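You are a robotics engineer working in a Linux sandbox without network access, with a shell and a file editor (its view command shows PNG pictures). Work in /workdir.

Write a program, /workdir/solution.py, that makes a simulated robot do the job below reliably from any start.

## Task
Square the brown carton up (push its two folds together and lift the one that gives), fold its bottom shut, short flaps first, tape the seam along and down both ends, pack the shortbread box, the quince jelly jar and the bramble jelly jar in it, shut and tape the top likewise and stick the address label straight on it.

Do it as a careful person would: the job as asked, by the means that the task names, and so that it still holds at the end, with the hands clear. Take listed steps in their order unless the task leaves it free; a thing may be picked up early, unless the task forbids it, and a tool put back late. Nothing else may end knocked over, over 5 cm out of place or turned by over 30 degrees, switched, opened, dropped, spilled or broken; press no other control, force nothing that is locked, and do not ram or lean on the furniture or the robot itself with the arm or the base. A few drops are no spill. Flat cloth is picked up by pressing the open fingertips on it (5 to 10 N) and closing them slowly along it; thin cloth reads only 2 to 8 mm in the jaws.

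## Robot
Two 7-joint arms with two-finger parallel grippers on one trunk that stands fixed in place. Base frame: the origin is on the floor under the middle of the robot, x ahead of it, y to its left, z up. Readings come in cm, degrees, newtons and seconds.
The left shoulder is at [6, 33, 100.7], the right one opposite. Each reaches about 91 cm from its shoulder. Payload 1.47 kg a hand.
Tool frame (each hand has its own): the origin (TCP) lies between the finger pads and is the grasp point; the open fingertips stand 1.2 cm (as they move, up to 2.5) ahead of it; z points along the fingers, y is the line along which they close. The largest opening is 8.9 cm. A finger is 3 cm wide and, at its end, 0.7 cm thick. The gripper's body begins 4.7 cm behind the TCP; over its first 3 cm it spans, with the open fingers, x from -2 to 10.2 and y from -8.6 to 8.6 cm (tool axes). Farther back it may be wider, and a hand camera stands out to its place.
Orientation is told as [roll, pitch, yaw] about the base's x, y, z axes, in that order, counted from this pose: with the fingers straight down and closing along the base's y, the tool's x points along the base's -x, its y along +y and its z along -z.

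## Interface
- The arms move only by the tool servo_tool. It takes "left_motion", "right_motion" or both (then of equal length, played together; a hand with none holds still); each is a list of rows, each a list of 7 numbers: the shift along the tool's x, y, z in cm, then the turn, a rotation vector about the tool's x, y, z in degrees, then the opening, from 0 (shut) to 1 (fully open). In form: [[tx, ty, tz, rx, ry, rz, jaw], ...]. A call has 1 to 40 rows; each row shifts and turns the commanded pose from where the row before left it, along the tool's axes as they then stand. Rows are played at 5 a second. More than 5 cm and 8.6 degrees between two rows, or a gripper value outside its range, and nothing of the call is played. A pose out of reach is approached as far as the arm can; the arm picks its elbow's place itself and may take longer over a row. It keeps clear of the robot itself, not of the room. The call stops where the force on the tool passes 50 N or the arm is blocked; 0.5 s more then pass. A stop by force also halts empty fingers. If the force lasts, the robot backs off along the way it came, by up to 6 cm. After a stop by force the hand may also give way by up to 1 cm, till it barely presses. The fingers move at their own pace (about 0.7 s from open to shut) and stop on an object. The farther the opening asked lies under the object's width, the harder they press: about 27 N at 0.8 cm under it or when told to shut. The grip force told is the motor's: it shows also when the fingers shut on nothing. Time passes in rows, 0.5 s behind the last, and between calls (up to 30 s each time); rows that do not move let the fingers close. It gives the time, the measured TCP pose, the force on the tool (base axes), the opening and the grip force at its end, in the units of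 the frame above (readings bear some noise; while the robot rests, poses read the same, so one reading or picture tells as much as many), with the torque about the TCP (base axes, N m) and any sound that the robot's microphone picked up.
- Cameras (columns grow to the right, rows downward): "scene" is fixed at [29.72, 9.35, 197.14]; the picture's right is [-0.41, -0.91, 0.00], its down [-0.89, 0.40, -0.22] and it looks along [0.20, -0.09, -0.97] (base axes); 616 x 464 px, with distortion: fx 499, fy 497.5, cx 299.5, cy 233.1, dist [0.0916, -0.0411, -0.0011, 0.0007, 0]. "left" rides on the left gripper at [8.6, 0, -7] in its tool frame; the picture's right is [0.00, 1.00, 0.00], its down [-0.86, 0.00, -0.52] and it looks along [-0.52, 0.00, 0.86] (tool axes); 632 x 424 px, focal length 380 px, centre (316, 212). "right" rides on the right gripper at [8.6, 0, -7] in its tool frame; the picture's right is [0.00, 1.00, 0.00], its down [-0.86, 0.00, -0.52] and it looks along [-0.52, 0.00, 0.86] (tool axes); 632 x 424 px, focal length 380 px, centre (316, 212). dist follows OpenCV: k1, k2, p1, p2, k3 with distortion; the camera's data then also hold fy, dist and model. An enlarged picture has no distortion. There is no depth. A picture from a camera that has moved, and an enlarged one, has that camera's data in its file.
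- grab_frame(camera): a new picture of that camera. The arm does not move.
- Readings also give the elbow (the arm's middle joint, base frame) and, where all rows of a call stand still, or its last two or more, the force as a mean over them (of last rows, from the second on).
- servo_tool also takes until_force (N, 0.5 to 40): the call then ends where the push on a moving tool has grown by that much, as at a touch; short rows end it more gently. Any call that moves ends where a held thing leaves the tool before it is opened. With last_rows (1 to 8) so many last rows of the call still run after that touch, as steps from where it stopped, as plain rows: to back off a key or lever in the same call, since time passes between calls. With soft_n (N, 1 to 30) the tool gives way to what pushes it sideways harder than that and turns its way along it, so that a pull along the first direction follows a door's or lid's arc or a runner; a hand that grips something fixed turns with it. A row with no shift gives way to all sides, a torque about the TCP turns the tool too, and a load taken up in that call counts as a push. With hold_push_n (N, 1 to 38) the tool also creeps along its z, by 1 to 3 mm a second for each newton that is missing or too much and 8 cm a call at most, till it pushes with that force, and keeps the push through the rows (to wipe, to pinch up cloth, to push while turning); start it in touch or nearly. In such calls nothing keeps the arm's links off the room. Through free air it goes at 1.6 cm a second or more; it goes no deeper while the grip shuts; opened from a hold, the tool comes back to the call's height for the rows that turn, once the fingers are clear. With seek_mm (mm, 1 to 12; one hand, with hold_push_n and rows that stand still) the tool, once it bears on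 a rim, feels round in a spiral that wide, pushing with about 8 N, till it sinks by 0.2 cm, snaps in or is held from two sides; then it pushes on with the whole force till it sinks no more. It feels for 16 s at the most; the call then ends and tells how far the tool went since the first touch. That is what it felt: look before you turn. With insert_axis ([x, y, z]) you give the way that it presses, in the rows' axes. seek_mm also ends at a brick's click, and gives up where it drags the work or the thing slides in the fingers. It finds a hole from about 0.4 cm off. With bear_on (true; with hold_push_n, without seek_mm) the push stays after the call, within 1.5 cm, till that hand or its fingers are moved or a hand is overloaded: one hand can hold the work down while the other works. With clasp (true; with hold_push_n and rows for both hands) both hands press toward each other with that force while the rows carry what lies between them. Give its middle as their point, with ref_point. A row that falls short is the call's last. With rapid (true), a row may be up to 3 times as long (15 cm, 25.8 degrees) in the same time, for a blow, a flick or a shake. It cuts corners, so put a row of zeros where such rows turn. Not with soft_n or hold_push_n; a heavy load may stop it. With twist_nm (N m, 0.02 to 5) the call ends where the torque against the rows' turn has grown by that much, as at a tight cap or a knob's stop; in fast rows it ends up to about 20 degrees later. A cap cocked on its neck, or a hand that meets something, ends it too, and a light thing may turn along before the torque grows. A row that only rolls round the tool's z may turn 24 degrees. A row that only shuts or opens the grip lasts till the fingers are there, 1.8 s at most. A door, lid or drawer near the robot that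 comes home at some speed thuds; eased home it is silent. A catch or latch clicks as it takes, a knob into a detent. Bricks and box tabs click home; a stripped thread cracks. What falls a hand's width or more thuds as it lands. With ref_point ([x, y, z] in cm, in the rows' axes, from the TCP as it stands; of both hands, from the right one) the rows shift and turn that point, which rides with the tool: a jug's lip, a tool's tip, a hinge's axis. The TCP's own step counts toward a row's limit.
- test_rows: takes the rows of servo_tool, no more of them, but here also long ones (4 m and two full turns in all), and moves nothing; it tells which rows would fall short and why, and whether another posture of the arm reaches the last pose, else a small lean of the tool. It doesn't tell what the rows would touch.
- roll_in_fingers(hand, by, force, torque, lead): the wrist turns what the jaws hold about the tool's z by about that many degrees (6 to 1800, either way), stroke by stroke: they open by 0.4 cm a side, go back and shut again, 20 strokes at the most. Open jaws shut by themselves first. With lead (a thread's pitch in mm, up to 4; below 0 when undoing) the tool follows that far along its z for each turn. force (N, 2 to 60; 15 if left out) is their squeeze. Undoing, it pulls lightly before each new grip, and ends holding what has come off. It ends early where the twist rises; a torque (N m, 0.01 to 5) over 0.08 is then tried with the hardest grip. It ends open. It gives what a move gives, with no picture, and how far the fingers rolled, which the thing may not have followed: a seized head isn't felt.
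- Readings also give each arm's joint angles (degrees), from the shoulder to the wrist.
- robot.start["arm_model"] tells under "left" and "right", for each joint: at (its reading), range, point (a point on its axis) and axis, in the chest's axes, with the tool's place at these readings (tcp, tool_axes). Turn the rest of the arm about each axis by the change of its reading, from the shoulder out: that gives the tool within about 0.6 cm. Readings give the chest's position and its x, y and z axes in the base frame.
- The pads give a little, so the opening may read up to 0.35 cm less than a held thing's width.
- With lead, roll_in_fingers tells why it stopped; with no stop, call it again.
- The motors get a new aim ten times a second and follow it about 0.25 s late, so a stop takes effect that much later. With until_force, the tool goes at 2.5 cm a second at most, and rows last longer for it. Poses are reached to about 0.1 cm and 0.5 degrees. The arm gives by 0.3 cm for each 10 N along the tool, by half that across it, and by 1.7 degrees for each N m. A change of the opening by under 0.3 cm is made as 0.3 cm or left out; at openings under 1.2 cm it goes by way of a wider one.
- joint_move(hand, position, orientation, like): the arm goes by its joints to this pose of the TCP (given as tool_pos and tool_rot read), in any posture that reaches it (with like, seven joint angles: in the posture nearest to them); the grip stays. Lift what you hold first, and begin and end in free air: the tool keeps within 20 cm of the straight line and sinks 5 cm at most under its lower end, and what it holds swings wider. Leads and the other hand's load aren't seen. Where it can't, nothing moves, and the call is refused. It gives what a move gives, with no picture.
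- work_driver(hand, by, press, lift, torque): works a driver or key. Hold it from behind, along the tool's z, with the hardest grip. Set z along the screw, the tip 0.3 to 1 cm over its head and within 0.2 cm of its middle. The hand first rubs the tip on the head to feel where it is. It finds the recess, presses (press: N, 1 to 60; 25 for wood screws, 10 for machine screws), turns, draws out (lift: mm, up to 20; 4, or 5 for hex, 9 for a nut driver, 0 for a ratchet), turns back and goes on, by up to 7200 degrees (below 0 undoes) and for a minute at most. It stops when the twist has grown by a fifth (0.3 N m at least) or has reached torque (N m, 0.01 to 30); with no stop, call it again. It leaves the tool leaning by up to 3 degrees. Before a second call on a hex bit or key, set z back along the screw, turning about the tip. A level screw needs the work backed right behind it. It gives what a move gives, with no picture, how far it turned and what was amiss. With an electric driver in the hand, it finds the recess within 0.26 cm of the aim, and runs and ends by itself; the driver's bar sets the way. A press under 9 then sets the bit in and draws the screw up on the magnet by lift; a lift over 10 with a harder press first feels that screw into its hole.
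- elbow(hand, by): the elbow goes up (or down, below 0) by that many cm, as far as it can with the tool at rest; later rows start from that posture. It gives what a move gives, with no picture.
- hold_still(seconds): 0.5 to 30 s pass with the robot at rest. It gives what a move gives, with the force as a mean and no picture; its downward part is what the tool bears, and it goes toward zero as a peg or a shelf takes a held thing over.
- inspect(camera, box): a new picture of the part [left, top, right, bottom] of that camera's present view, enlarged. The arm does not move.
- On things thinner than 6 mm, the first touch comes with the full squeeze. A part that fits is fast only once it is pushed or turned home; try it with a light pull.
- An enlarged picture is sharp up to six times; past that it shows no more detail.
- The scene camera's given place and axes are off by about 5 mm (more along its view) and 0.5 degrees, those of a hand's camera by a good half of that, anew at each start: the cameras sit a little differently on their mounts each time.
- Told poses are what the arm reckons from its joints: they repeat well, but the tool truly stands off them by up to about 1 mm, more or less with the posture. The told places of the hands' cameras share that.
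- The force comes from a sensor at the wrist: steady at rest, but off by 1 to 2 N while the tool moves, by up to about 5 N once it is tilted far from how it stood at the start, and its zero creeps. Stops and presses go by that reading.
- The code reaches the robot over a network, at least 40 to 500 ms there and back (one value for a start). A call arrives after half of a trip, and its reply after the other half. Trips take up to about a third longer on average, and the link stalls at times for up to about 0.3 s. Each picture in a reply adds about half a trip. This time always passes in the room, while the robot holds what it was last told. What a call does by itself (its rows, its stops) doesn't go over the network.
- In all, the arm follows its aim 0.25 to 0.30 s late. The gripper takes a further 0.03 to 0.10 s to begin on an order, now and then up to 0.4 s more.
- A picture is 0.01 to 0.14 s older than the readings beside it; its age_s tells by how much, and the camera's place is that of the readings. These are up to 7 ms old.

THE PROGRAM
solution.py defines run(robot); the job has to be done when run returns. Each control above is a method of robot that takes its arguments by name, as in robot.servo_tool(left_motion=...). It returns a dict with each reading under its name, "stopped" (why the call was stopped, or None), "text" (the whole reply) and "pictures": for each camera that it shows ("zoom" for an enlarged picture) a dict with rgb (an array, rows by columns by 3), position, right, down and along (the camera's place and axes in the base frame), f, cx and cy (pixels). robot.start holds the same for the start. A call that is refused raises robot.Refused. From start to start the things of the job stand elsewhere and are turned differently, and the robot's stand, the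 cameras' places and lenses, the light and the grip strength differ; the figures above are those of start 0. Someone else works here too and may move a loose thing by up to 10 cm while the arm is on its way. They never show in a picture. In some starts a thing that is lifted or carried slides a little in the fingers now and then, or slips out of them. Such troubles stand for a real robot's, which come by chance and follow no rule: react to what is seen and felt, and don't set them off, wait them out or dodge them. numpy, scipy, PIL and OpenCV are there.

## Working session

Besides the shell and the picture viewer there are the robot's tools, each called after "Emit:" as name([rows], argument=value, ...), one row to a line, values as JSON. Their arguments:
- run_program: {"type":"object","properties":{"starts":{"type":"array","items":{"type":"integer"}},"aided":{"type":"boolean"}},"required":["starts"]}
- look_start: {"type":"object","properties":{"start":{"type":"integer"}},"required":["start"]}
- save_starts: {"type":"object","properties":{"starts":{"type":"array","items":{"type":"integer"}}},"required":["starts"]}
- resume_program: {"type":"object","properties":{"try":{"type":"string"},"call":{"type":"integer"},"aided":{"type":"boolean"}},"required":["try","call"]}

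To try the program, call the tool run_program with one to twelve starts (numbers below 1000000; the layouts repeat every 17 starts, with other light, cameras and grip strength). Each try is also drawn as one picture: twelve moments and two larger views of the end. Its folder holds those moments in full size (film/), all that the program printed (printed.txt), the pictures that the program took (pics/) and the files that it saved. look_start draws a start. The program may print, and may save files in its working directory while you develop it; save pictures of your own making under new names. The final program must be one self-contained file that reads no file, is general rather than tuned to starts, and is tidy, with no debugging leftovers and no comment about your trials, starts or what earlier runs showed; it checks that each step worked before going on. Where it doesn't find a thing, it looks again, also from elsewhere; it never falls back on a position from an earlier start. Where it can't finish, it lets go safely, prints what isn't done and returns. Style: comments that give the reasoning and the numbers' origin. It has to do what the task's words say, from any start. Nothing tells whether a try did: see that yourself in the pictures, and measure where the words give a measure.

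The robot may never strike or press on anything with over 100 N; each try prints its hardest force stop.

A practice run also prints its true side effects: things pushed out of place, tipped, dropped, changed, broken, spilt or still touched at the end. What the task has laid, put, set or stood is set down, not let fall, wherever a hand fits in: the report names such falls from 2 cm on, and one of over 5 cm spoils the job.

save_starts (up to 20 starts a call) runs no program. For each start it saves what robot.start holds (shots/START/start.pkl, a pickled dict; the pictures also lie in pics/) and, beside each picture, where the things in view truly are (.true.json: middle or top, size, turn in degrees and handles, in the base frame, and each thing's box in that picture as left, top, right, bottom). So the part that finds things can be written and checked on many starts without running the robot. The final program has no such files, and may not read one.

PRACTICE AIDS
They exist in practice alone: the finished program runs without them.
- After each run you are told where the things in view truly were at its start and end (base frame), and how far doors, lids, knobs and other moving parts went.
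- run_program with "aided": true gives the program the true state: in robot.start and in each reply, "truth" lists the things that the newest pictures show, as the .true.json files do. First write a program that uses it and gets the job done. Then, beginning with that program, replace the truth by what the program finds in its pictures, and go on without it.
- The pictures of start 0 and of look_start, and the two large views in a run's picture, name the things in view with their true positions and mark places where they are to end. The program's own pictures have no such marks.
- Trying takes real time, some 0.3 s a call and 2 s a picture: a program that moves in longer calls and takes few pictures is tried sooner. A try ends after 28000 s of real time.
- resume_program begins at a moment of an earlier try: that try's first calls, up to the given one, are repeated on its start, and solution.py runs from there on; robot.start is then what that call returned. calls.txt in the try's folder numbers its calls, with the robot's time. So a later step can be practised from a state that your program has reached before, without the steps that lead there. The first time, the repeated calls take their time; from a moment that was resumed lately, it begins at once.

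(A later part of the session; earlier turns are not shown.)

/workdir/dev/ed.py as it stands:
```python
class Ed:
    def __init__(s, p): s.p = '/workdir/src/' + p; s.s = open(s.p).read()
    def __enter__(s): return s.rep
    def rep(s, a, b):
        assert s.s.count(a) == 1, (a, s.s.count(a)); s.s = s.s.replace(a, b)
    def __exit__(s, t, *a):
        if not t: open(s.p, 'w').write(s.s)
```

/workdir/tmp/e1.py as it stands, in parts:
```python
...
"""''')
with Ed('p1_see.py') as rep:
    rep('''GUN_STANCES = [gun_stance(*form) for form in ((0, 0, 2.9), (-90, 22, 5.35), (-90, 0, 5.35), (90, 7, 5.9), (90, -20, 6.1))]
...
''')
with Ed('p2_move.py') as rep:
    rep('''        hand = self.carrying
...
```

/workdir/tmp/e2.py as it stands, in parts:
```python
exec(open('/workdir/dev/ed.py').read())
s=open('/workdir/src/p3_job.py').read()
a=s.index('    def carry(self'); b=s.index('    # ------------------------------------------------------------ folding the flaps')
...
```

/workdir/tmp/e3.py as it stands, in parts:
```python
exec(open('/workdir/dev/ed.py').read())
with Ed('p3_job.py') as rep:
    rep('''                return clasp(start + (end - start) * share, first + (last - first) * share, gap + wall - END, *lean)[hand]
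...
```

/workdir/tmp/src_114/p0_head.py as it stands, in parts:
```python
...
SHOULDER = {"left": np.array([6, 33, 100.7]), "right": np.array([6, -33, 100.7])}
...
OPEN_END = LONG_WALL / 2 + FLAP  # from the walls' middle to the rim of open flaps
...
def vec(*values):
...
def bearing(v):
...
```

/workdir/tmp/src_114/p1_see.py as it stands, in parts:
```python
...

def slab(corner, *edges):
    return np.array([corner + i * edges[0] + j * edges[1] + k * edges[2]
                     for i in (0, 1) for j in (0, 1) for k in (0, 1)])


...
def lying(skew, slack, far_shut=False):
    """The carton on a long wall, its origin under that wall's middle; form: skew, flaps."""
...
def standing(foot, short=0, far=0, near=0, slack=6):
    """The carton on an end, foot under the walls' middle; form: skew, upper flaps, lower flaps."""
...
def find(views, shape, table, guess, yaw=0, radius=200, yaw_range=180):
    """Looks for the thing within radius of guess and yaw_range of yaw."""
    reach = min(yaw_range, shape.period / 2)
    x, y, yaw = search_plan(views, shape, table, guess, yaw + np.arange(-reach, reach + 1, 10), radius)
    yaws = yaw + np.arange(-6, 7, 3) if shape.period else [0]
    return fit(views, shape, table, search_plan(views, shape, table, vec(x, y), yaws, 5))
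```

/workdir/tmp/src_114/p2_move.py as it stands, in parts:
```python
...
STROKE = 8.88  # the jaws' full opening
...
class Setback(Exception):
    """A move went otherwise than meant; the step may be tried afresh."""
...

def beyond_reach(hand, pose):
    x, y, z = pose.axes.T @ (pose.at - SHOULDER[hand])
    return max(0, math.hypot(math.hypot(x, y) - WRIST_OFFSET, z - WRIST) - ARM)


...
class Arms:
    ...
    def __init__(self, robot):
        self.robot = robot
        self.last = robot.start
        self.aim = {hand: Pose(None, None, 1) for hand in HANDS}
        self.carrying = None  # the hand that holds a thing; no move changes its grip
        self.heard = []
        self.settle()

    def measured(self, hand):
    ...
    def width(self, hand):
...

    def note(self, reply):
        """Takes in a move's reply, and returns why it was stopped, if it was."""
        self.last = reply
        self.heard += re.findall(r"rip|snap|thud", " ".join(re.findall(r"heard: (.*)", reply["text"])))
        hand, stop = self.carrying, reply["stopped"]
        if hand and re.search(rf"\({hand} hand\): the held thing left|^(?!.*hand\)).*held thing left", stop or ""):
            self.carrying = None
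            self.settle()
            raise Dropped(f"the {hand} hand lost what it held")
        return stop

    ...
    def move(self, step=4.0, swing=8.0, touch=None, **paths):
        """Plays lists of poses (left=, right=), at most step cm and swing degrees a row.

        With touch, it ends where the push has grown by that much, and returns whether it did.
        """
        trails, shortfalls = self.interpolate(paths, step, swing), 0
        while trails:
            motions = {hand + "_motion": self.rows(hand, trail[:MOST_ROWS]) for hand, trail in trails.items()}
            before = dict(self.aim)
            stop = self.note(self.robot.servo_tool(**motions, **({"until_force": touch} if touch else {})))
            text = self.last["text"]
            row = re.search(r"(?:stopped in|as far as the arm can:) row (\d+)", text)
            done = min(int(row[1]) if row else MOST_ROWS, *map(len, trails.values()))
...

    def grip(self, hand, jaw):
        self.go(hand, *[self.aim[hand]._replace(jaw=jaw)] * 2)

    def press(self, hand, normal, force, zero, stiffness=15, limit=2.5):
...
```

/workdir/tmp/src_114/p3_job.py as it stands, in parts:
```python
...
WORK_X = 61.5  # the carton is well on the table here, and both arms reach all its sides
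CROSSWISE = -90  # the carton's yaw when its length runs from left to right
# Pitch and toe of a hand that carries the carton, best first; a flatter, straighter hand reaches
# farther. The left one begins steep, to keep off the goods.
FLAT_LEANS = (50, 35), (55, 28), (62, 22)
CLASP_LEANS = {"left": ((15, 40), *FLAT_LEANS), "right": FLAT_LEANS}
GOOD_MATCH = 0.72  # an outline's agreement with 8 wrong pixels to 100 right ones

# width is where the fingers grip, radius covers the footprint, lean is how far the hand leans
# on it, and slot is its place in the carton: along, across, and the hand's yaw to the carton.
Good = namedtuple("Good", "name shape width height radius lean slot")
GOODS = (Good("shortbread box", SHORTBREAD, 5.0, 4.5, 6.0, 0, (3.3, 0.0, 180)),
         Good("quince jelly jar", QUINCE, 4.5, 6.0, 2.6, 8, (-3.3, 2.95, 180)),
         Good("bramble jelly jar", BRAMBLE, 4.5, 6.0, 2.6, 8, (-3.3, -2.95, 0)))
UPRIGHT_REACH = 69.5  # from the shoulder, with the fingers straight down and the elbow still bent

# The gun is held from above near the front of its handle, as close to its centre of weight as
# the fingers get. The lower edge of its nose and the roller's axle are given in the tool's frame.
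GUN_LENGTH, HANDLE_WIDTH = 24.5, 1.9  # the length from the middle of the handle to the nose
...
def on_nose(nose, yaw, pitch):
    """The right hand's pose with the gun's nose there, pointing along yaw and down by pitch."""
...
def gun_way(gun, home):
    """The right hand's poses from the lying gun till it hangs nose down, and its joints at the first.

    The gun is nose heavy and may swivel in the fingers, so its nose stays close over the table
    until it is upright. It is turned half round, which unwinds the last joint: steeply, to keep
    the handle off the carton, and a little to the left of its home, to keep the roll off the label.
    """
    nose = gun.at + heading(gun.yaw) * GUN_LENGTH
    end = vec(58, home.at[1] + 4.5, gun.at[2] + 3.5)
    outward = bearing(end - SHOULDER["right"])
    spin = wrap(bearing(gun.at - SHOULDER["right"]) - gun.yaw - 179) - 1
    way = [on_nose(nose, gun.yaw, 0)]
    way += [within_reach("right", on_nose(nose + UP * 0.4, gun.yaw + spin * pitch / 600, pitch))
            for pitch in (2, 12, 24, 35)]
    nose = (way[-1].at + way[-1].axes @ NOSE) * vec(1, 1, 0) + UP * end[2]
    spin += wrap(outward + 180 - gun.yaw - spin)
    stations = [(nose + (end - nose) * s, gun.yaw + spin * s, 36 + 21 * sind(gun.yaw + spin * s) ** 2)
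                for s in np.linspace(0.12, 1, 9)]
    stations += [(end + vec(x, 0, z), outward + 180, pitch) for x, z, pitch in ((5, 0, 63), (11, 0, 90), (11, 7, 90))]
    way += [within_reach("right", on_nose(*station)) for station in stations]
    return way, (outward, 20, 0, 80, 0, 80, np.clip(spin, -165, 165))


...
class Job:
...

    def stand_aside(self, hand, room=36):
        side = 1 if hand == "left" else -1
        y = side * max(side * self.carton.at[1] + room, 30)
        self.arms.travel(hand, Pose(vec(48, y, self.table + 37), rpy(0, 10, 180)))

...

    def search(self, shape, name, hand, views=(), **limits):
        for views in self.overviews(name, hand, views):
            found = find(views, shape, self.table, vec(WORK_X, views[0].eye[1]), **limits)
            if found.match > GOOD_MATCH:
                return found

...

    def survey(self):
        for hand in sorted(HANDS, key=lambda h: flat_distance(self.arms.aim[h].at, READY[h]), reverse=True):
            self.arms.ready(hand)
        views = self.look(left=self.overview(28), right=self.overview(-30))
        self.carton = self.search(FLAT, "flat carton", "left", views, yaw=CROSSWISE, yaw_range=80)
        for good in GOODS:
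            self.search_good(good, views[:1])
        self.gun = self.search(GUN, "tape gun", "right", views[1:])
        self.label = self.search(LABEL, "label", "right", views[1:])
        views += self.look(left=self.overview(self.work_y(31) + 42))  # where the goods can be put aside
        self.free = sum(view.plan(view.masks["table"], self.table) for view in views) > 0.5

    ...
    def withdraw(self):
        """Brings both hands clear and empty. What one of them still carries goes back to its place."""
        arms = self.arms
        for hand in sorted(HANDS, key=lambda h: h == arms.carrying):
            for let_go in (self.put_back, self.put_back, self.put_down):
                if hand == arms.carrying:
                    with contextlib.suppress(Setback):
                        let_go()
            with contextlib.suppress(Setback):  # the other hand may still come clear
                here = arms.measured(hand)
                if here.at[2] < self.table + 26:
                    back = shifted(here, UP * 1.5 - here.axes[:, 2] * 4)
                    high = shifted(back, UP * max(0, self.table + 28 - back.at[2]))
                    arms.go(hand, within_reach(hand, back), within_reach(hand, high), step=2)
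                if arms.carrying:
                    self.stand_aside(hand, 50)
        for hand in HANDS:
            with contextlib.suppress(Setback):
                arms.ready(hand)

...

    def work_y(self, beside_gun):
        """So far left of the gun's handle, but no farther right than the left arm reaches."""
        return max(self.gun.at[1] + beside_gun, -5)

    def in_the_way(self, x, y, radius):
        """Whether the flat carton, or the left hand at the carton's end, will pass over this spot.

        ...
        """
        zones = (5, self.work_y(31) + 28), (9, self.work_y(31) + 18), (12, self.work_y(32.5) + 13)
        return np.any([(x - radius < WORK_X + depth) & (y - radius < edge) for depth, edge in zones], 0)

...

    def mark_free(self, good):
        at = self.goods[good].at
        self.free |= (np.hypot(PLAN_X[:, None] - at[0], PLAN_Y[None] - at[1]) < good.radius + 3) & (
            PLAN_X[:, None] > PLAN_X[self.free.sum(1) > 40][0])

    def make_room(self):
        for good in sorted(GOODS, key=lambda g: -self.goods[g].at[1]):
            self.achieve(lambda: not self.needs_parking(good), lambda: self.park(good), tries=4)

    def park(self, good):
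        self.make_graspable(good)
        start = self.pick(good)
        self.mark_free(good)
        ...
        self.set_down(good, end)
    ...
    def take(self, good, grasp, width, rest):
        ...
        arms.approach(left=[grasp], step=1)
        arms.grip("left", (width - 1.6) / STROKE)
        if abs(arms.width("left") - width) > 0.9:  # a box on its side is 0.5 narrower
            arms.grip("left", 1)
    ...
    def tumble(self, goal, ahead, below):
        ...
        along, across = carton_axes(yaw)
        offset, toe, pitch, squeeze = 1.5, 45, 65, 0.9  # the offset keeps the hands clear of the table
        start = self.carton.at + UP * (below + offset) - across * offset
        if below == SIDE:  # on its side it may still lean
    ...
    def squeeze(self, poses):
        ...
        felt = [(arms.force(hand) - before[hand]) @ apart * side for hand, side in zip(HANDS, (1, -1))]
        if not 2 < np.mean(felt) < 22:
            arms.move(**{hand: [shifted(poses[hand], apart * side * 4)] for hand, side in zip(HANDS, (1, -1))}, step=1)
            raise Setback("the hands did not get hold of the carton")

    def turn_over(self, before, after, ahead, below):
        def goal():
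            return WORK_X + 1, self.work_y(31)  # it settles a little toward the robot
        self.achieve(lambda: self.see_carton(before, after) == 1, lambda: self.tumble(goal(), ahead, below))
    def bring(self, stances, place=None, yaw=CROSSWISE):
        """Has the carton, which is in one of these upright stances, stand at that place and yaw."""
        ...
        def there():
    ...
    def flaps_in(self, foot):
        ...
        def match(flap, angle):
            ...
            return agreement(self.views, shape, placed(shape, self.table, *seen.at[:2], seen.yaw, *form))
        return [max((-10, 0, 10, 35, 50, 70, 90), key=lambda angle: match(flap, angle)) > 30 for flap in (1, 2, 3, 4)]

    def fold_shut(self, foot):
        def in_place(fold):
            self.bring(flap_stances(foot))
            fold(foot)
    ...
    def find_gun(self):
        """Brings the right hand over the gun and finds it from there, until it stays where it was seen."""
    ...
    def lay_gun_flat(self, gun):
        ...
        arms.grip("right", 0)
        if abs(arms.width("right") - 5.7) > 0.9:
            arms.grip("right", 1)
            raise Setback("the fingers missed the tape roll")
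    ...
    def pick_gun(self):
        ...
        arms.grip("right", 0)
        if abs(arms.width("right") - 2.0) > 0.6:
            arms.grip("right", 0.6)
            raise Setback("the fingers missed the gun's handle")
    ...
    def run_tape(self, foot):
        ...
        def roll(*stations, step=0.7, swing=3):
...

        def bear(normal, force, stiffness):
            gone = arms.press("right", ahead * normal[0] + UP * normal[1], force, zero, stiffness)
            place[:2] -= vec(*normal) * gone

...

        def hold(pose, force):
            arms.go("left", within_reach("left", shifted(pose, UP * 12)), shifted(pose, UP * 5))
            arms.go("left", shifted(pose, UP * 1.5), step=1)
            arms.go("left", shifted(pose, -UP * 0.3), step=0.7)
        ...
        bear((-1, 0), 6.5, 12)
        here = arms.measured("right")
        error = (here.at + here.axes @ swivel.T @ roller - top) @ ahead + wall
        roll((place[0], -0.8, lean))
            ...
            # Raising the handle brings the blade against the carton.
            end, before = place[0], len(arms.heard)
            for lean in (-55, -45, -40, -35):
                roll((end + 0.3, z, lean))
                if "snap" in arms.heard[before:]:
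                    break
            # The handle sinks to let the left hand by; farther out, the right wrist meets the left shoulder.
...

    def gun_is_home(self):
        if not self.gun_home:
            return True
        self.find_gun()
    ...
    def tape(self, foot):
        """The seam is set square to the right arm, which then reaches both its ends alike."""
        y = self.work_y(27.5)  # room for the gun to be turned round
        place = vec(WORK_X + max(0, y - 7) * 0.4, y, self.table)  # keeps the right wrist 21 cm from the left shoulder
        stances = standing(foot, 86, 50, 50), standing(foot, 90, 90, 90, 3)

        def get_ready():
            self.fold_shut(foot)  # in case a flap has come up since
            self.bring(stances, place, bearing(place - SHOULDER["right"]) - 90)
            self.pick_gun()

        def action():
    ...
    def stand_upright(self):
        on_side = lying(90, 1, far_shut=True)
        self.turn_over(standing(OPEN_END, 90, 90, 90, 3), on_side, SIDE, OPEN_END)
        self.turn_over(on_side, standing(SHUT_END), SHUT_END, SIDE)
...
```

```bash
cd /workdir; cat > tmp/e4.py <<'EOF'
exec(open('/workdir/dev/ed.py').read())
with Ed('p3_job.py') as rep:
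    rep('''        return max(self.gun.at[1] + beside_gun, -5)
''','''        return max((self.gun_home or self.gun).at[1] + beside_gun, -5)
''')
    rep('''        for good in sorted(GOODS, key=lambda g: -self.goods[g].at[1]):
''','''        """Puts aside the goods that are in the way or far off, the leftmost first."""
        for good in sorted(self.goods, key=lambda g: -self.goods[g].at[1]):
''')
    rep('''        arms = self.arms
        self.find_gun()
        self.gun_home = self.gun_home or self.gun
''','''        arms, expected = self.arms, self.gun
        self.find_gun()
        if not self.gun_home:
            self.gun_home = self.gun
            if self.gun.at[1] > expected.at[1] + 2:
                raise Setback("the tape gun has been moved toward the carton")
''')
    rep('''        """The seam is set square to the right arm, which then reaches both its ends alike."""
        y = self.work_y(27.5)  # room for the gun to be turned round
        place = vec(WORK_X + max(0, y - 7) * 0.4, y, self.table)  # keeps the right wrist 21 cm from the left shoulder
        stances = standing(foot, 86, 50, 50), standing(foot, 90, 90, 90, 3)

        def get_ready():
            self.fold_shut(foot)  # in case a flap has come up since
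            self.bring(stances, place, bearing(place - SHOULDER["right"]) - 90)
''','''        """The seam is set square to the right arm, which then reaches both its ends alike."""
        stances = standing(foot, 86, 50, 50), standing(foot, 90, 90, 90, 3)

        def get_ready():
            self.make_room()  # in case the gun has been moved
            self.fold_shut(foot)  # or a flap has come up
            y = self.work_y(27.5)  # room for the gun to be turned round
            place = vec(WORK_X + max(0, y - 7) * 0.4, y, self.table)  # keeps the right wrist off the left shoulder
            self.bring(stances, place, bearing(place - SHOULDER["right"]) - 90)
''')
    rep('''            end, before = place[0], len(arms.heard)
            for lean in (-55, -45, -40, -35):
                roll((end + 0.3, z, lean))
                if "snap" in arms.heard[before:]:
''','''            end = place[0]
            for lean in (-55, -45, -40, -35):
                roll((end + 0.3, z, lean))
                if arms.heard[-1] == "snap":
''')
EOF
python tmp/e4.py; awk 'length>120 {print FILENAME":"FNR": "length}' src/p*.py
cat > src/x14.py <<'EOF'
_tape = Job.tape
def tape(self, foot):
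    if foot == OPEN_END:
        self.gun = self.gun._replace(at=self.gun.at - Y * 3.5)
    _tape(self, foot)
Job.tape = tape
EOF
src/mk from=114:204:3 last=3 x14.py
```

```text
114_start204 call 155
```

Emit:
resume_program(try="114_start204", call=155)

```text
start 204: the program ran to its end; ended at 804 s after 198 calls; force stops 0; side effects: none; picture: runs/115_start204/film.png
truly, at the start (base frame, cm): brown carton middle [69.4, 10.8, 74.2], turned -93.0 degrees; shortbread box middle [64.6, 41.2, 76.2], turned -163.0 degrees; brown carton inside top [65.5, 11.0, 80.3], turned -93.0 degrees; quince jelly jar middle [55.6, 31.9, 77.0], turned -65.0 degrees; bramble jelly jar middle [71.6, 27.9, 77.0], turned -4.0 degrees; address label middle [62.9, -43.2, 81.5], turned -75.0 degrees; brown carton right bottom flap middle [61.4, -5.4, 74.4], turned to -0.0 degrees (shut 90.0, open 0.0); brown carton back bottom flap middle [61.3, -0.9, 75.0], turned to 0.0 degrees (shut 90.0, open 0.0); brown carton back wall middle [68.9, -1.2, 75.0], turned to 178.0 degrees (shut 90.0, open 0.0); brown carton front bottom flap middle [61.8, 11.1, 74.2], turned to 0.0 degrees (shut 90.0, open 0.0); brown carton left bottom flap middle [62.4, 15.6, 74.8], turned to 0.0 degrees (shut 90.0, open 0.0); red tape gun middle [71.9, -23.8, 76.9], turned 5.0 degrees; brown carton back top flap middle [76.5, -1.5, 75.0], turned to 0.0 degrees (shut 90.0, open 0.0); brown carton left wall middle [69.6, 15.3, 74.8], turned to 2.0 degrees (shut 90.0, open 0.0); label stand middle [65.5, -42.5, 77.7], turned -75.0 degrees; brown carton front top flap middle [77.0, 10.4, 74.2], turned to 0.0 degrees (shut 90.0, open 0.0)
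truly, at the end (base frame, cm): brown carton middle [55.2, 4.7, 84.6], turned -90.0 degrees; shortbread box middle [64.6, 41.2, 76.2], turned -163.0 degrees; brown carton inside top [61.4, 4.6, 88.6], turned -90.0 degrees; quince jelly jar middle [56.8, 49.9, 77.0], turned -65.0 degrees; bramble jelly jar middle [71.6, 27.9, 77.0], turned -4.0 degrees; address label middle [62.9, -43.2, 81.5], turned -75.0 degrees; brown carton left bottom flap middle [61.4, 12.2, 88.8], turned to 89.9 degrees (shut 90.0, open 0.0); brown carton left wall middle [61.4, 15.3, 84.6], turned to 89.9 degrees (shut 90.0, open 0.0); brown carton front bottom flap middle [58.3, 4.6, 89.2], turned to 90.3 degrees (shut 90.0, open 0.0); brown carton back bottom flap middle [64.5, 4.6, 89.2], turned to 90.2 degrees (shut 90.0, open 0.0); brown carton left top flap middle [61.4, 15.3, 77.4], turned to 0.0 degrees (shut 90.0, open 0.0); label stand middle [65.5, -42.5, 77.7], turned -75.0 degrees; brown carton right wall middle [61.4, -6.1, 84.6], turned to 89.9 degrees (shut 90.0, open 0.0); brown carton right bottom flap middle [61.4, -3.0, 88.8], turned to 89.9 degrees (shut 90.0, open 0.0); red tape gun middle [72.0, -23.9, 76.9], turned 5.0 degrees; brown carton back wall middle [67.6, 4.6, 84.6], turned to 90.1 degrees (shut 90.0, open 0.0)
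truly, parts that move: brown carton right bottom flap turns from 90 (shut) to 0 (open) degrees: -0 at the start, -0 to 113.8 on the way, 89.9 at the end; brown carton back bottom flap turns from 90 (shut) to 0 (open) degrees: 0 at the start, 0 to 91 on the way, 90.2 at the end; brown carton back wall turns from 90 (shut) to 0 (open) degrees: 178 at the start, 45 to 178 on the way, 90.1 at the end; brown carton front bottom flap turns from 90 (shut) to 0 (open) degrees: 0 at the start, 0 to 90.5 on the way, 90.3 at the end; brown carton left bottom flap turns from 90 (shut) to 0 (open) degrees: 0 at the start, 0 to 114 on the way, 89.9 at the end; brown carton back top flap turns from 90 (shut) to 0 (open) degrees: 0 at the start, -5.2 to 1.8 on the way, 1.1 at the end; brown carton left wall turns from 90 (shut) to 0 (open) degrees: 2 at the start, 2 to 135 on the way, 89.9 at the end; brown carton front top flap turns from 90 (shut) to 0 (open) degrees: 0 at the start, 0 to 7.4 on the way, 0.6 at the end
The carton is packed, taped and labelled.
```

```bash
cd /workdir; grep -E "!!|heard|squeeze" runs/115_start204/log.txt | cut -c1-170; ls runs/115_start204/film | tr '\n' ' '
```

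```text
165 [363] squeeze:1307 L 60.2,19.1,86.3 F -0,8,1 w3.6 j 4,19,-0,118,63,44,41 R 59.9,-8.0,86.2 F -0,-8,2 w3.6 j 17,19,6,123,136,23,-35
186 [415] squeeze:1307 L 61.5,14.7,86.3 F 0,8,1 w3.5 j 4,22,5,115,61,40,46 R 60.7,-12.3,86.2 F -1,-8,2 w3.5 j 13,17,4,125,130,26,-32
!!  Setback the tape gun has been moved toward the carton ['attempt:847', 'get_ready:1792', 'pick_gun:1581']
213 [488] squeeze:1307 L 55.1,9.2,86.3 F -4,7,2 w3.6 j 15,12,15,129,101,7,44 R 67.5,-14.8,86.4 F 5,-8,1 w3.5 j -3,33,8,103,77,49,-10
!!  Setback the tape gun sits askew in the fingers ['attempt:847', 'get_ready:1792', 'pick_gun:1592', 'held_gun:1602']
272 [619] bear:1666 R 78.2,-25.7,93.1 F 2,-4,-3 w2.2 j -51,80,65,103,-45,-28,24 heard: rip
274 [622] run_tape:1700 R 77.6,-25.9,94.8 F 2,-4,-4 w2.2 j -52,82,67,104,-48,-30,24 heard: rip
277 [625] run_tape:1704 R 77.5,-25.9,96.4 F 2,-4,-4 w2.2 j -53,81,68,104,-47,-29,24 heard: rip
279 [636] run_tape:1710 R 68.2,-10.5,111.5 F -1,1,-4 w2.2 j -31,30,52,123,-17,-48,-11 heard: rip, rip
282 [640] run_tape:1713 R 63.4,-2.6,111.7 F -0,0,4 w2.2 j -15,25,49,126,-1,-53,-26 heard: rip, rip
285 [644] run_tape:1713 R 60.2,2.5,111.7 F -0,-0,6 w2.2 j -6,25,50,126,11,-57,-34 heard: rip, rip
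290 [655] run_tape:1721 R 56.6,8.7,111.7 F -1,0,5 w2.2 j 7,28,49,121,23,-60,-43 heard: rip
291 [662] run_tape:1722 R 47.1,24.1,100.4 F -1,1,-0 w2.2 j 49,50,27,98,35,-72,-108 heard: rip
303 [680] run_tape:1734 R 46.5,25.1,100.2 F -1,1,1 w2.2 j 51,51,26,95,36,-72,-109 heard: rip
305 [685] bear:1666 R 44.5,28.2,94.6 F -3,5,-4 w2.2 j 58,61,22,85,37,-73,-116 heard: rip
309 [692] run_tape:1744 R 47.1,24.2,100.2 F -2,2,-4 w2.2 j 46,51,31,97,34,-73,-94 heard: rip
312 [696] run_tape:1744 R 50.0,19.3,104.6 F -2,2,-4 w2.2 j 34,42,38,108,31,-71,-74 heard: snap
335 [767] squeeze:1307 L 54.0,12.6,86.2 F -5,8,2 w3.6 j 14,9,13,133,103,8,42 R 67.5,-10.8,86.2 F 4,-7,0 w3.6 j -2,35,11,101,76,47,-9
00_0s.png 01_37s.png 02_62s.png 03_103s.png 04_136s.png 05_193s.png 06_246s.png 07_345s.png 08_430s.png 09_610s.png 10_719s.png 11_804s.png 
```

```bash
cd /workdir; cat > tmp/e5.py <<'EOF'
exec(open('/workdir/dev/ed.py').read())
p='/workdir/src/p3_job.py'; s=open(p).read()
s=s.replace('work_y(31)','work_y(CLASP_GAP)').replace('work_y(32.5)','work_y(FLAT_GAP)')
open(p,'w').write(s)
with Ed('p2_move.py') as rep:
    rep('''        With touch, it ends where the push has grown by that much, and returns whether it did.
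''','''        The defaults lie a little under the robot's limits for a row. With touch, the move ends
        where the push has grown by that much, and returns whether it did.
''')
    rep('''    def note(self, reply):
        """Takes in a move's reply, and returns why it was stopped, if it was."""
        self.last = reply
''','''    def note(self, reply):
        """Takes in a move's reply, and returns why it was stopped, if it was."""
        self.last = reply
''')
    rep('''        self.heard = []
''','''        self.heard = []  # tape rips as it pays out, and snaps when it is cut
''')
    rep('r"rip|snap|thud"','r"rip|snap"')
    rep('''    def grip(self, hand, jaw):
''','''    def grip(self, hand, jaw):
        """Rows that stand still give the fingers time."""
''')
    rep('''def beyond_reach(hand, pose):
''','''def beyond_reach(hand, pose):
    """By how much the wrist's middle would lie too far from the shoulder."""
''')
with Ed('p1_see.py') as rep:
    rep('''def slab(corner, *edges):
''','''def slab(corner, *edges):
    """A body is given by its corners."""
''')
    rep('''    """Looks for the thing within radius of guess and yaw_range of yaw."""
''','''    """Looks for the thing within radius of guess and yaw_range of yaw: coarsely, finely, then by its edges."""
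''')
with Ed('p3_job.py') as rep:
    rep('''# Pitch and toe of a hand that carries the carton, best first; a flatter, straighter hand reaches
# farther. The left one begins steep, to keep off the goods.
FLAT_LEANS = (50, 35), (55, 28), (62, 22)
CLASP_LEANS = {"left": ((15, 40), *FLAT_LEANS), "right": FLAT_LEANS}
GOOD_MATCH = 0.72  # an outline's agreement with 8 wrong pixels to 100 right ones
''','''GOOD_MATCH = 0.72  # an outline's agreement with 8 wrong pixels to 100 right ones

# How far the carton is kept to the left of the gun's handle, from which the tape roll stands out by 8.
FLAT_GAP = 32.5  # the flat carton reaches 22.5 to the right of its origin
CLASP_GAP = 31.0  # half the carton's length, and 12 for the right hand at its end
TAPING_GAP = 27.5  # just room for the gun to be turned round

# Pitch and toe of a hand that carries the carton, best first; a flatter, straighter hand reaches
# farther. The left one begins steep, to keep off the goods.
LOW_LEANS = (50, 35), (55, 28), (62, 22)
CLASP_LEANS = {"left": ((15, 40), *LOW_LEANS), "right": LOW_LEANS}
''')
    rep('''            y = self.work_y(27.5)  # room for the gun to be turned round
''','''            y = self.work_y(TAPING_GAP)
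''')
    rep('''    def work_y(self, beside_gun):
''','''    def work_y(self, gap):
''')
    rep('.at[1] + beside_gun, -5)','.at[1] + gap, -5)')
    rep('''        zones = (5, self.work_y(CLASP_GAP) + 28), (9, self.work_y(CLASP_GAP) + 18), (12, self.work_y(FLAT_GAP) + 13)
''','''        middle = self.work_y(CLASP_GAP)
        zones = (5, middle + 28), (9, middle + 18), (12, self.work_y(FLAT_GAP) + 13)  # depth and left edge
''')
    rep('''    way = [on_nose(nose, gun.yaw, 0)]
''','''    way = [on_nose(nose, gun.yaw, 0)]
    # The handle is raised first, with just enough of the turn to take the last joint off its end.
''')
    rep('''    def stand_aside(self, hand, room=36):
        side = 1 if hand == "left" else -1
        y = side * max(side * self.carton.at[1] + room, 30)
''','''    def stand_aside(self, hand):
        """Leaves the whole space over the carton to the other arm."""
        side = 1 if hand == "left" else -1
        y = side * max(side * self.carton.at[1] + 50, 30)
''')
    rep('self.stand_aside(hand, 50)','self.stand_aside(hand)')
    rep('''    def search(self, shape, name, hand, views=(), **limits):
''','''    def search(self, shape, name, hand, views=(), **limits):
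        """Finds a thing in the given pictures, or else in new ones."""
''')
    rep('''    def survey(self):
''','''    def survey(self):
        """Finds all the things, and where the table is bare. The hand farther from its place goes first."""
''')
    rep('''    def mark_free(self, good):
        at = self.goods[good].at
''','''    def mark_free(self, good):
        """The place that a good leaves counts as bare, as far as the table's front edge."""
        at = self.goods[good].at
''')
    rep('''    def park(self, good):
''','''    def park(self, good):
        """Moves the good to a clear spot, and looks how it has come to stand there."""
''')
    rep('''        arms.grip("left", (width - 1.6) / STROKE)
''','''        arms.grip("left", (width - 1.6) / STROKE)  # far enough under its width for the full squeeze
''')
    rep('''        if not 2 < np.mean(felt) < 22:
''','''        if not 2 < np.mean(felt) < 22:  # the arms' give makes about 8 N of it; 22 is a wall 1.5 cm off
''')
    rep('''    def turn_over(self, before, after, ahead, below):
''','''    def turn_over(self, before, after, ahead, below):
        """A quarter turn, from one stance to the other."""
''')
    rep('''        offset, toe, pitch, squeeze = 1.5, 45, 65, 0.9  # the offset keeps the hands clear of the table
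''','''        # The hands pitch through the quarter turn from as flat as they can lie; the offset from the
        # walls' middle keeps them clear of the table. Each aims squeeze cm into its wall.
        offset, toe, pitch, squeeze = 1.5, 45, 65, 0.9
''')
    rep('''        return [max((-10, 0, 10, 35, 50, 70, 90), key=lambda angle: match(flap, angle)) > 30 for flap in (1, 2, 3, 4)]
''','''        angles = -10, 0, 10, 35, 50, 70, 90  # open, folded and sprung back, or shut
        return [max(angles, key=lambda angle: match(flap, angle)) > 30 for flap in (1, 2, 3, 4)]
''')
    rep('''    def fold_shut(self, foot):
''','''    def fold_shut(self, foot):
        """Folds the upper end's flaps in, the short ones first."""
''')
    rep('''        if abs(arms.width("right") - 5.7) > 0.9:
''','''        if abs(arms.width("right") - 5.7) > 0.9:  # the roll with the plate behind it
''')
    rep('''        if abs(arms.width("right") - 2.0) > 0.6:
''','''        if abs(arms.width("right") - HANDLE_WIDTH - 0.1) > 0.6:
''')
    rep('''        def bear(normal, force, stiffness):
''','''        def bear(normal, force, stiffness):
            """The walls are pressed just enough for the tape; more would push the carton along."""
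''')
    rep('''        def hold(pose, force):
''','''        def hold(pose, force):
            """Presses the carton onto the table, hard enough for friction to bear the roller's push."""
''')
    rep('''        here = arms.measured("right")
        error = (here.at''','''        here = arms.measured("right")  # the touch tells where the roller truly is along the seam
        error = (here.at''')
    rep('''    def gun_is_home(self):
''','''    def gun_is_home(self):
        """Whether it lies where it was taken up, well within the 5 cm and 30 degrees that are allowed."""
''')
    rep('''        """The seam is set square to the right arm, which then reaches both its ends alike."""
''','''        """Tapes the upper end. Its seam is set square to the right arm, which then reaches both ends alike."""
''')
    rep('''        on_side = lying(90, 1, far_shut=True)
''','''        """The bottom was taped while it was uppermost; two quarter turns bring it down."""
        on_side = lying(90, 1, far_shut=True)
''')
EOF
python tmp/e5.py; sed -i 's/if abs(arms.width("right") - HANDLE_WIDTH - 0.1) > 0.6:/if abs(arms.width("right") - HANDLE_WIDTH) > 0.7:/' src/p3_job.py; awk 'length>120 {print FILENAME":"FNR": "length}' src/p*.py; grep -n "stand_aside" src/p3_job.py; src/mk final; python - <<'EOF'
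import ast,collections
src=open('/workdir/solution.py').read(); t=ast.parse(src)
names=collections.Counter()
for n in ast.walk(t):
    if isinstance(n,ast.Name): names[n.id]+=1
    elif isinstance(n,ast.Attribute): names[n.attr]+=1
for n in ast.walk(t):
    if isinstance(n,(ast.FunctionDef,ast.ClassDef)) and names[n.name]==0: print('unused def',n.name)
    if isinstance(n,ast.Name) and isinstance(n.ctx,ast.Store) and names[n.id]==1: print('unused name',n.id,n.lineno)
# unused locals
for f in ast.walk(t):
    if isinstance(f,ast.FunctionDef):
        st={n.id for n in ast.walk(f) if isinstance(n,ast.Name) and isinstance(n.ctx,ast.Store)}|{a.arg for a in f.args.args}
        ld={n.id for n in ast.walk(f) if isinstance(n,ast.Name) and isinstance(n.ctx,ast.Load)}
        u=st-ld-{'_','self'}
        if u: print(f.name,u)
import builtins
glob=set(dir(builtins))|{n.id for n in ast.walk(t) if isinstance(n,ast.Name) and isinstance(n.ctx,ast.Store)}|{n.name for n in ast.walk(t) if isinstance(n,(ast.FunctionDef,ast.ClassDef,ast.ExceptHandler))}|{a.arg for a in ast.walk(t) if isinstance(a,ast.arg)}|{(a.asname or a.name) for a in ast.walk(t) if isinstance(a,ast.alias)}
print('undefined',{n.id for n in ast.walk(t) if isinstance(n,ast.Name)}-glob)
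EOF
python dev/mc.py 2>&1 | tail -8
```

```text
127:    def stand_aside(self, hand):
244:                    self.stand_aside(hand)
unused def run
unused def __init__
unused def __init__
unused def __init__
undefined set()
    usable = (spare > -2) & (reach < UPRIGHT_REACH - 1) & (x < farthest) & ~self.in_the_way(x, y, good.radius + 0.7)
                                                                            ~~~~~~~~~~~~~~~^^^^^^^^^^^^^^^^^^^^^^^^^
  File "/workdir/solution.py", line 908, in in_the_way
    middle = self.work_y(CLASP_GAP)
  File "/workdir/solution.py", line 900, in work_y
    return max((self.gun_home or self.gun).at[1] + gap, -5)
                ^^^^^^^^^^^^^
AttributeError: 'J' object has no attribute 'gun_home'. Did you mean: 'gun_is_home'?
```

```bash
cd /workdir; grep -n "class J" -A3 dev/mc.py; sed -i '0,/class J(Job):/s//class J(Job):\n    gun_home = None/' dev/mc.py; python dev/mc.py 2>&1 | tail -8; src/mk
```

```text
30:class J(Job):
31-    def __init__(s,off):
32-        s.arms=A(); s.table=74.; c,yaw,mid,s.goods=layout(off); s.carton=Found(c,yaw,(2,),1); s.gun=Found(vec(62.7,-26.3+off,74),5,(),1)
33-        s.free=(GX>52)&(GX<94)&(GY>-64+off)&(GY<71+off)&(GY<VIEW+(GX-52)*0.2)&~rect(mid,yaw,16.7,10.8)&~rect((92,14+off),90,22,6)
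-10 {} flat reach short: share>0.5 0.00 max 0.0
-5 {} flat reach short: share>0.5 0.00 max 0.0
0 {} flat reach short: share>0.5 0.00 max 0.0
5 {} flat reach short: share>0.5 0.00 max 0.0
10 {} flat reach short: share>0.5 0.00 max 0.0
15 {} flat reach short: share>0.5 0.00 max 0.0
20 {} flat reach short: share>0.5 0.00 max 0.0
25 {'o put the shortbread box aside': 21} flat reach short: share>0.5 0.02 max 1.6
```

Emit:
run_program(starts=[212,213,214,215,216,217,218,219,220,221,222,223])

```text
start 212: the program ran to its end; ended at 1377 s after 665 calls; force stops 0; side effects: none; picture: runs/116_start212/film.png
truly, at the start (base frame, cm): brown carton middle [61.6, 8.4, 74.2], turned -78.0 degrees; shortbread box middle [76.1, 34.0, 76.2], turned -95.0 degrees; brown carton inside top [57.7, 7.6, 80.3], turned -78.0 degrees; quince jelly jar middle [65.2, 43.5, 77.0], turned 23.0 degrees; bramble jelly jar middle [59.6, 25.1, 77.0], turned 85.0 degrees; address label middle [60.8, -39.8, 81.5], turned -83.0 degrees; brown carton left bottom flap middle [53.5, 11.3, 74.8], turned to 0.0 degrees (shut 90.0, open 0.0); brown carton back bottom flap middle [56.7, -4.9, 75.0], turned to 0.0 degrees (shut 90.0, open 0.0); brown carton left wall middle [60.6, 12.8, 74.8], turned to 2.0 degrees (shut 90.0, open 0.0); brown carton front bottom flap middle [54.1, 6.8, 74.2], turned to 0.0 degrees (shut 90.0, open 0.0); brown carton back wall middle [64.1, -3.3, 75.0], turned to 178.0 degrees (shut 90.0, open 0.0); brown carton left top flap middle [67.7, 14.4, 74.8], turned to 0.0 degrees (shut 90.0, open 0.0); brown carton front top flap middle [69.0, 10.1, 74.2], turned to 0.0 degrees (shut 90.0, open 0.0); brown carton back top flap middle [71.6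, -1.6, 75.0], turned to 0.0 degrees (shut 90.0, open 0.0); red tape gun middle [71.9, -23.8, 76.9], turned 5.0 degrees
truly, at the end (base frame, cm): brown carton middle [67.7, 4.8, 78.7], turned -90.0 degrees; address label middle [58.6, 4.5, 83.5], turned 0.0 degrees; brown carton left top flap middle [61.6, 12.4, 82.9], turned to 89.8 degrees (shut 90.0, open 0.0); label stand middle [63.5, -39.4, 77.7], turned -83.0 degrees; brown carton left wall middle [61.5, 15.4, 78.7], turned to 89.7 degrees (shut 90.0, open 0.0); brown carton back top flap middle [58.4, 4.7, 83.3], turned to 90.1 degrees (shut 90.0, open 0.0); red tape gun middle [72.1, -23.5, 76.9], turned 4.0 degrees; brown carton front top flap middle [64.7, 4.8, 83.3], turned to 90.1 degrees (shut 90.0, open 0.0); brown carton right top flap middle [61.6, -2.9, 82.9], turned to 89.8 degrees (shut 90.0, open 0.0); brown carton right wall middle [61.6, -5.9, 78.7], turned to 89.7 degrees (shut 90.0, open 0.0); brown carton back wall middle [55.4, 4.7, 78.7], turned to 90.3 degrees (shut 90.0, open 0.0)
truly, parts that move: brown carton left bottom flap turns from 90 (shut) to 0 (open) degrees: 0 at the start, 0 to 114.5 on the way, 89.6 at the end; brown carton back bottom flap turns from 90 (shut) to 0 (open) degrees: 0 at the start, 0 to 91.6 on the way, 90 at the end; brown carton left wall turns from 90 (shut) to 0 (open) degrees: 2 at the start, 2 to 135 on the way, 89.7 at the end; brown carton front bottom flap turns from 90 (shut) to 0 (open) degrees: 0 at the start, 0 to 90.5 on the way, 90 at the end; brown carton back wall turns from 90 (shut) to 0 (open) degrees: 178 at the start, 45 to 178 on the way, 90.3 at the end; brown carton left top flap turns from 90 (shut) to 0 (open) degrees: 0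 at the start, -3.2 to 113.9 on the way, 89.8 at the end; brown carton front top flap turns from 90 (shut) to 0 (open) degrees: 0 at the start, -0.2 to 92 on the way, 90.1 at the end; brown carton back top flap turns from 90 (shut) to 0 (open) degrees: 0 at the start, -5.5 to 90.5 on the way, 90.1 at the end
The carton is packed, taped and labelled.

start 213: the program ran to its end; ended at 1320 s after 634 calls; force stops 0; side effects: none; picture: runs/116_start213/film.png
truly, at the start (base frame, cm): brown carton middle [63.1, 8.6, 74.2], turned -84.0 degrees; shortbread box middle [75.5, 30.1, 76.2], turned -141.0 degrees; brown carton inside top [59.2, 8.2, 80.3], turned -84.0 degrees; quince jelly jar middle [63.8, 24.5, 77.0], turned -90.0 degrees; bramble jelly jar middle [60.6, 37.9, 77.0], turned -154.0 degrees; address label middle [65.4, -40.3, 81.5], turned -126.0 degrees; brown carton back bottom flap middle [56.8, -4.1, 75.0], turned to 0.0 degrees (shut 90.0, open 0.0); brown carton back wall middle [64.4, -3.3, 75.0], turned to 178.0 degrees (shut 90.0, open 0.0); brown carton left bottom flap middle [55.5, 12.4, 74.8], turned to 0.0 degrees (shut 90.0, open 0.0); brown carton front bottom flap middle [55.5, 7.8, 74.2], turned to 0.0 degrees (shut 90.0, open 0.0); brown carton left wall middle [62.7, 13.1, 74.8], turned to 2.0 degrees (shut 90.0, open 0.0); brown carton back top flap middle [72.0, -2.5, 75.0], turned to 0.0 degrees (shut 90.0, open 0.0); red tape gun middle [71.9, -23.8, 76.9], turned 5.0 degrees; brown carton left top flap middle [69.9, 13.8, 74.8], turned to 0.0 degrees (shut 90.0, open 0.0)
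truly, at the end (base frame, cm): brown carton middle [67.9, 4.7, 78.7], turned -90.0 degrees; address label middle [58.8, 4.6, 83.5], turned 0.0 degrees; brown carton left top flap middle [61.6, 12.3, 82.9], turned to 89.8 degrees (shut 90.0, open 0.0); brown carton left wall middle [61.6, 15.3, 78.7], turned to 89.8 degrees (shut 90.0, open 0.0); label stand middle [67.6, -41.9, 77.7], turned -126.0 degrees; brown carton back top flap middle [58.6, 4.6, 83.3], turned to 90.1 degrees (shut 90.0, open 0.0); red tape gun middle [72.1, -23.8, 76.9], turned 4.0 degrees; brown carton front top flap middle [64.8, 4.7, 83.3], turned to 90.1 degrees (shut 90.0, open 0.0); brown carton right top flap middle [61.7, -3.0, 82.9], turned to 89.8 degrees (shut 90.0, open 0.0); brown carton right wall middle [61.7, -6.0, 78.7], turned to 89.8 degrees (shut 90.0, open 0.0); brown carton back wall middle [55.5, 4.6, 78.7], turned to 90.2 degrees (shut 90.0, open 0.0)
truly, parts that move: brown carton back bottom flap turns from 90 (shut) to 0 (open) degrees: 0 at the start, 0 to 91.6 on the way, 90 at the end; brown carton back wall turns from 90 (shut) to 0 (open) degrees: 178 at the start, 45 to 178 on the way, 90.2 at the end; brown carton left bottom flap turns from 90 (shut) to 0 (open) degrees: 0 at the start, 0 to 114.2 on the way, 89.6 at the end; brown carton front bottom flap turns from 90 (shut) to 0 (open) degrees: 0 at the start, 0 to 90.5 on the way, 90 at the end; brown carton left wall turns from 90 (shut) to 0 (open) degrees: 2 at the start, 2 to 135 on the way, 89.8 at the end; brown carton back top flap turns from 90 (shut) to 0 (open) degrees: 0 at the start, -2.6 to 90.5 on the way, 90.1 at the end; brown carton left top flap turns from 90 (shut) to 0 (open) degrees: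 0 at the start, -3.1 to 114.2 on the way, 89.8 at the end; brown carton front top flap turns from 90 (shut) to 0 (open) degrees: 0 at the start, 0 to 91.9 on the way, 90.1 at the end
The carton is packed, taped and labelled.

start 214: the program ran to its end; ended at 1556 s after 647 calls; force stops 0; side effects: none; picture: runs/116_start214/film.png
truly, at the start (base frame, cm): brown carton middle [69.6, 13.1, 74.2], turned -93.0 degrees; shortbread box middle [74.4, 40.1, 76.2], turned 44.0 degrees; brown carton inside top [65.7, 13.2, 80.3], turned -93.0 degrees; quince jelly jar middle [71.7, 29.5, 77.0], turned 78.0 degrees; bramble jelly jar middle [59.6, 46.8, 77.0], turned 139.0 degrees; address label middle [72.6, -37.1, 81.5], turned -77.0 degrees; brown carton back bottom flap middle [61.4, 1.4, 75.0], turned to 0.0 degrees (shut 90.0, open 0.0); brown carton back wall middle [69.1, 1.1, 75.0], turned to 178.0 degrees (shut 90.0, open 0.0); brown carton front bottom flap middle [62.0, 13.4, 74.2], turned to 0.0 degrees (shut 90.0, open 0.0); red tape gun middle [71.9, -18.8, 76.9], turned 5.0 degrees; brown carton left bottom flap middle [62.6, 17.9, 74.8], turned to 0.0 degrees (shut 90.0, open 0.0); brown carton back top flap middle [76.7, 0.7, 75.0], turned to 0.0 degrees (shut 90.0, open 0.0); brown carton left wall middle [69.8, 17.6, 74.8], turned to 2.0 degrees (shut 90.0, open 0.0)
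truly, at the end (base frame, cm): brown carton middle [67.9, 9.8, 78.7], turned -90.0 degrees; address label middle [58.7, 9.8, 83.5], turned 0.0 degrees; brown carton left top flap middle [61.7, 17.3, 82.9], turned to 89.7 degrees (shut 90.0, open 0.0); brown carton left wall middle [61.6, 20.4, 78.7], turned to 89.6 degrees (shut 90.0, open 0.0); brown carton back top flap middle [58.6, 9.6, 83.3], turned to 90.1 degrees (shut 90.0, open 0.0); brown carton front top flap middle [64.8, 9.7, 83.3], turned to 90.1 degrees (shut 90.0, open 0.0); brown carton back wall middle [55.5, 9.6, 78.7], turned to 90.4 degrees (shut 90.0, open 0.0); label stand middle [75.2, -36.5, 77.7], turned -77.0 degrees; red tape gun middle [71.5, -18.1, 76.9], turned 5.0 degrees; brown carton right top flap middle [61.8, 2.1, 82.9], turned to 89.7 degrees (shut 90.0, open 0.0); brown carton right wall middle [61.8, -1.0, 78.7], turned to 89.6 degrees (shut 90.0, open 0.0)
truly, parts that move: brown carton back bottom flap turns from 90 (shut) to 0 (open) degrees: 0 at the start, 0 to 91.5 on the way, 90 at the end; brown carton back wall turns from 90 (shut) to 0 (open) degrees: 178 at the start, 45 to 178 on the way, 90.4 at the end; brown carton front bottom flap turns from 90 (shut) to 0 (open) degrees: 0 at the start, 0 to 90.5 on the way, 90 at the end; brown carton left bottom flap turns from 90 (shut) to 0 (open) degrees: 0 at the start, 0 to 114 on the way, 89.6 at the end; brown carton back top flap turns from 90 (shut) to 0 (open) degrees: 0 at the start, -4.6 to 90.5 on the way, 90.1 at the end; brown carton left wall turns from 90 (shut) to 0 (open) degrees: 2 at the start, 2 to 135 on the way, 89.6 at the end; brown carton left top flap turns from 90 (shut) to 0 (open) degrees: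 0 at the start, -3.1 to 114.3 on the way, 89.7 at the end; brown carton front top flap turns from 90 (shut) to 0 (open) degrees: 0 at the start, -0.1 to 91.9 on the way, 90.1 at the end
The carton is packed, taped and labelled.

start 215: the program ran to its end; ended at 1603 s after 708 calls; force stops 0; side effects: none; picture: runs/116_start215/film.png
truly, at the start (base frame, cm): brown carton middle [63.3, 10.5, 74.2], turned -78.0 degrees; shortbread box middle [75.7, 28.1, 76.2], turned -73.0 degrees; brown carton inside top [59.4, 9.7, 80.3], turned -78.0 degrees; quince jelly jar middle [62.1, 31.0, 77.0], turned -106.0 degrees; bramble jelly jar middle [61.1, 40.5, 77.0], turned 42.0 degrees; address label middle [59.4, -41.9, 81.5], turned -114.0 degrees; brown carton left bottom flap middle [55.3, 13.4, 74.8], turned to 0.0 degrees (shut 90.0, open 0.0); brown carton left wall middle [62.4, 14.9, 74.8], turned to 2.0 degrees (shut 90.0, open 0.0); brown carton front bottom flap middle [55.8, 8.9, 74.2], turned to 0.0 degrees (shut 90.0, open 0.0); brown carton left top flap middle [69.5, 16.4, 74.8], turned to 0.0 degrees (shut 90.0, open 0.0); brown carton front top flap middle [70.8, 12.0, 74.2], turned to 0.0 degrees (shut 90.0, open 0.0); brown carton back bottom flap middle [58.3, -2.8, 75.0], turned to 0.0 degrees (shut 90.0, open 0.0); brown carton back wall middle [65.7, -1.3, 75.0], turned to 178.0 degrees (shut 90.0, open 0.0); brown carton back top flap middle [73.2, 0.3, 75.0], turned to 0.0 degrees (shut 90.0, open 0.0)
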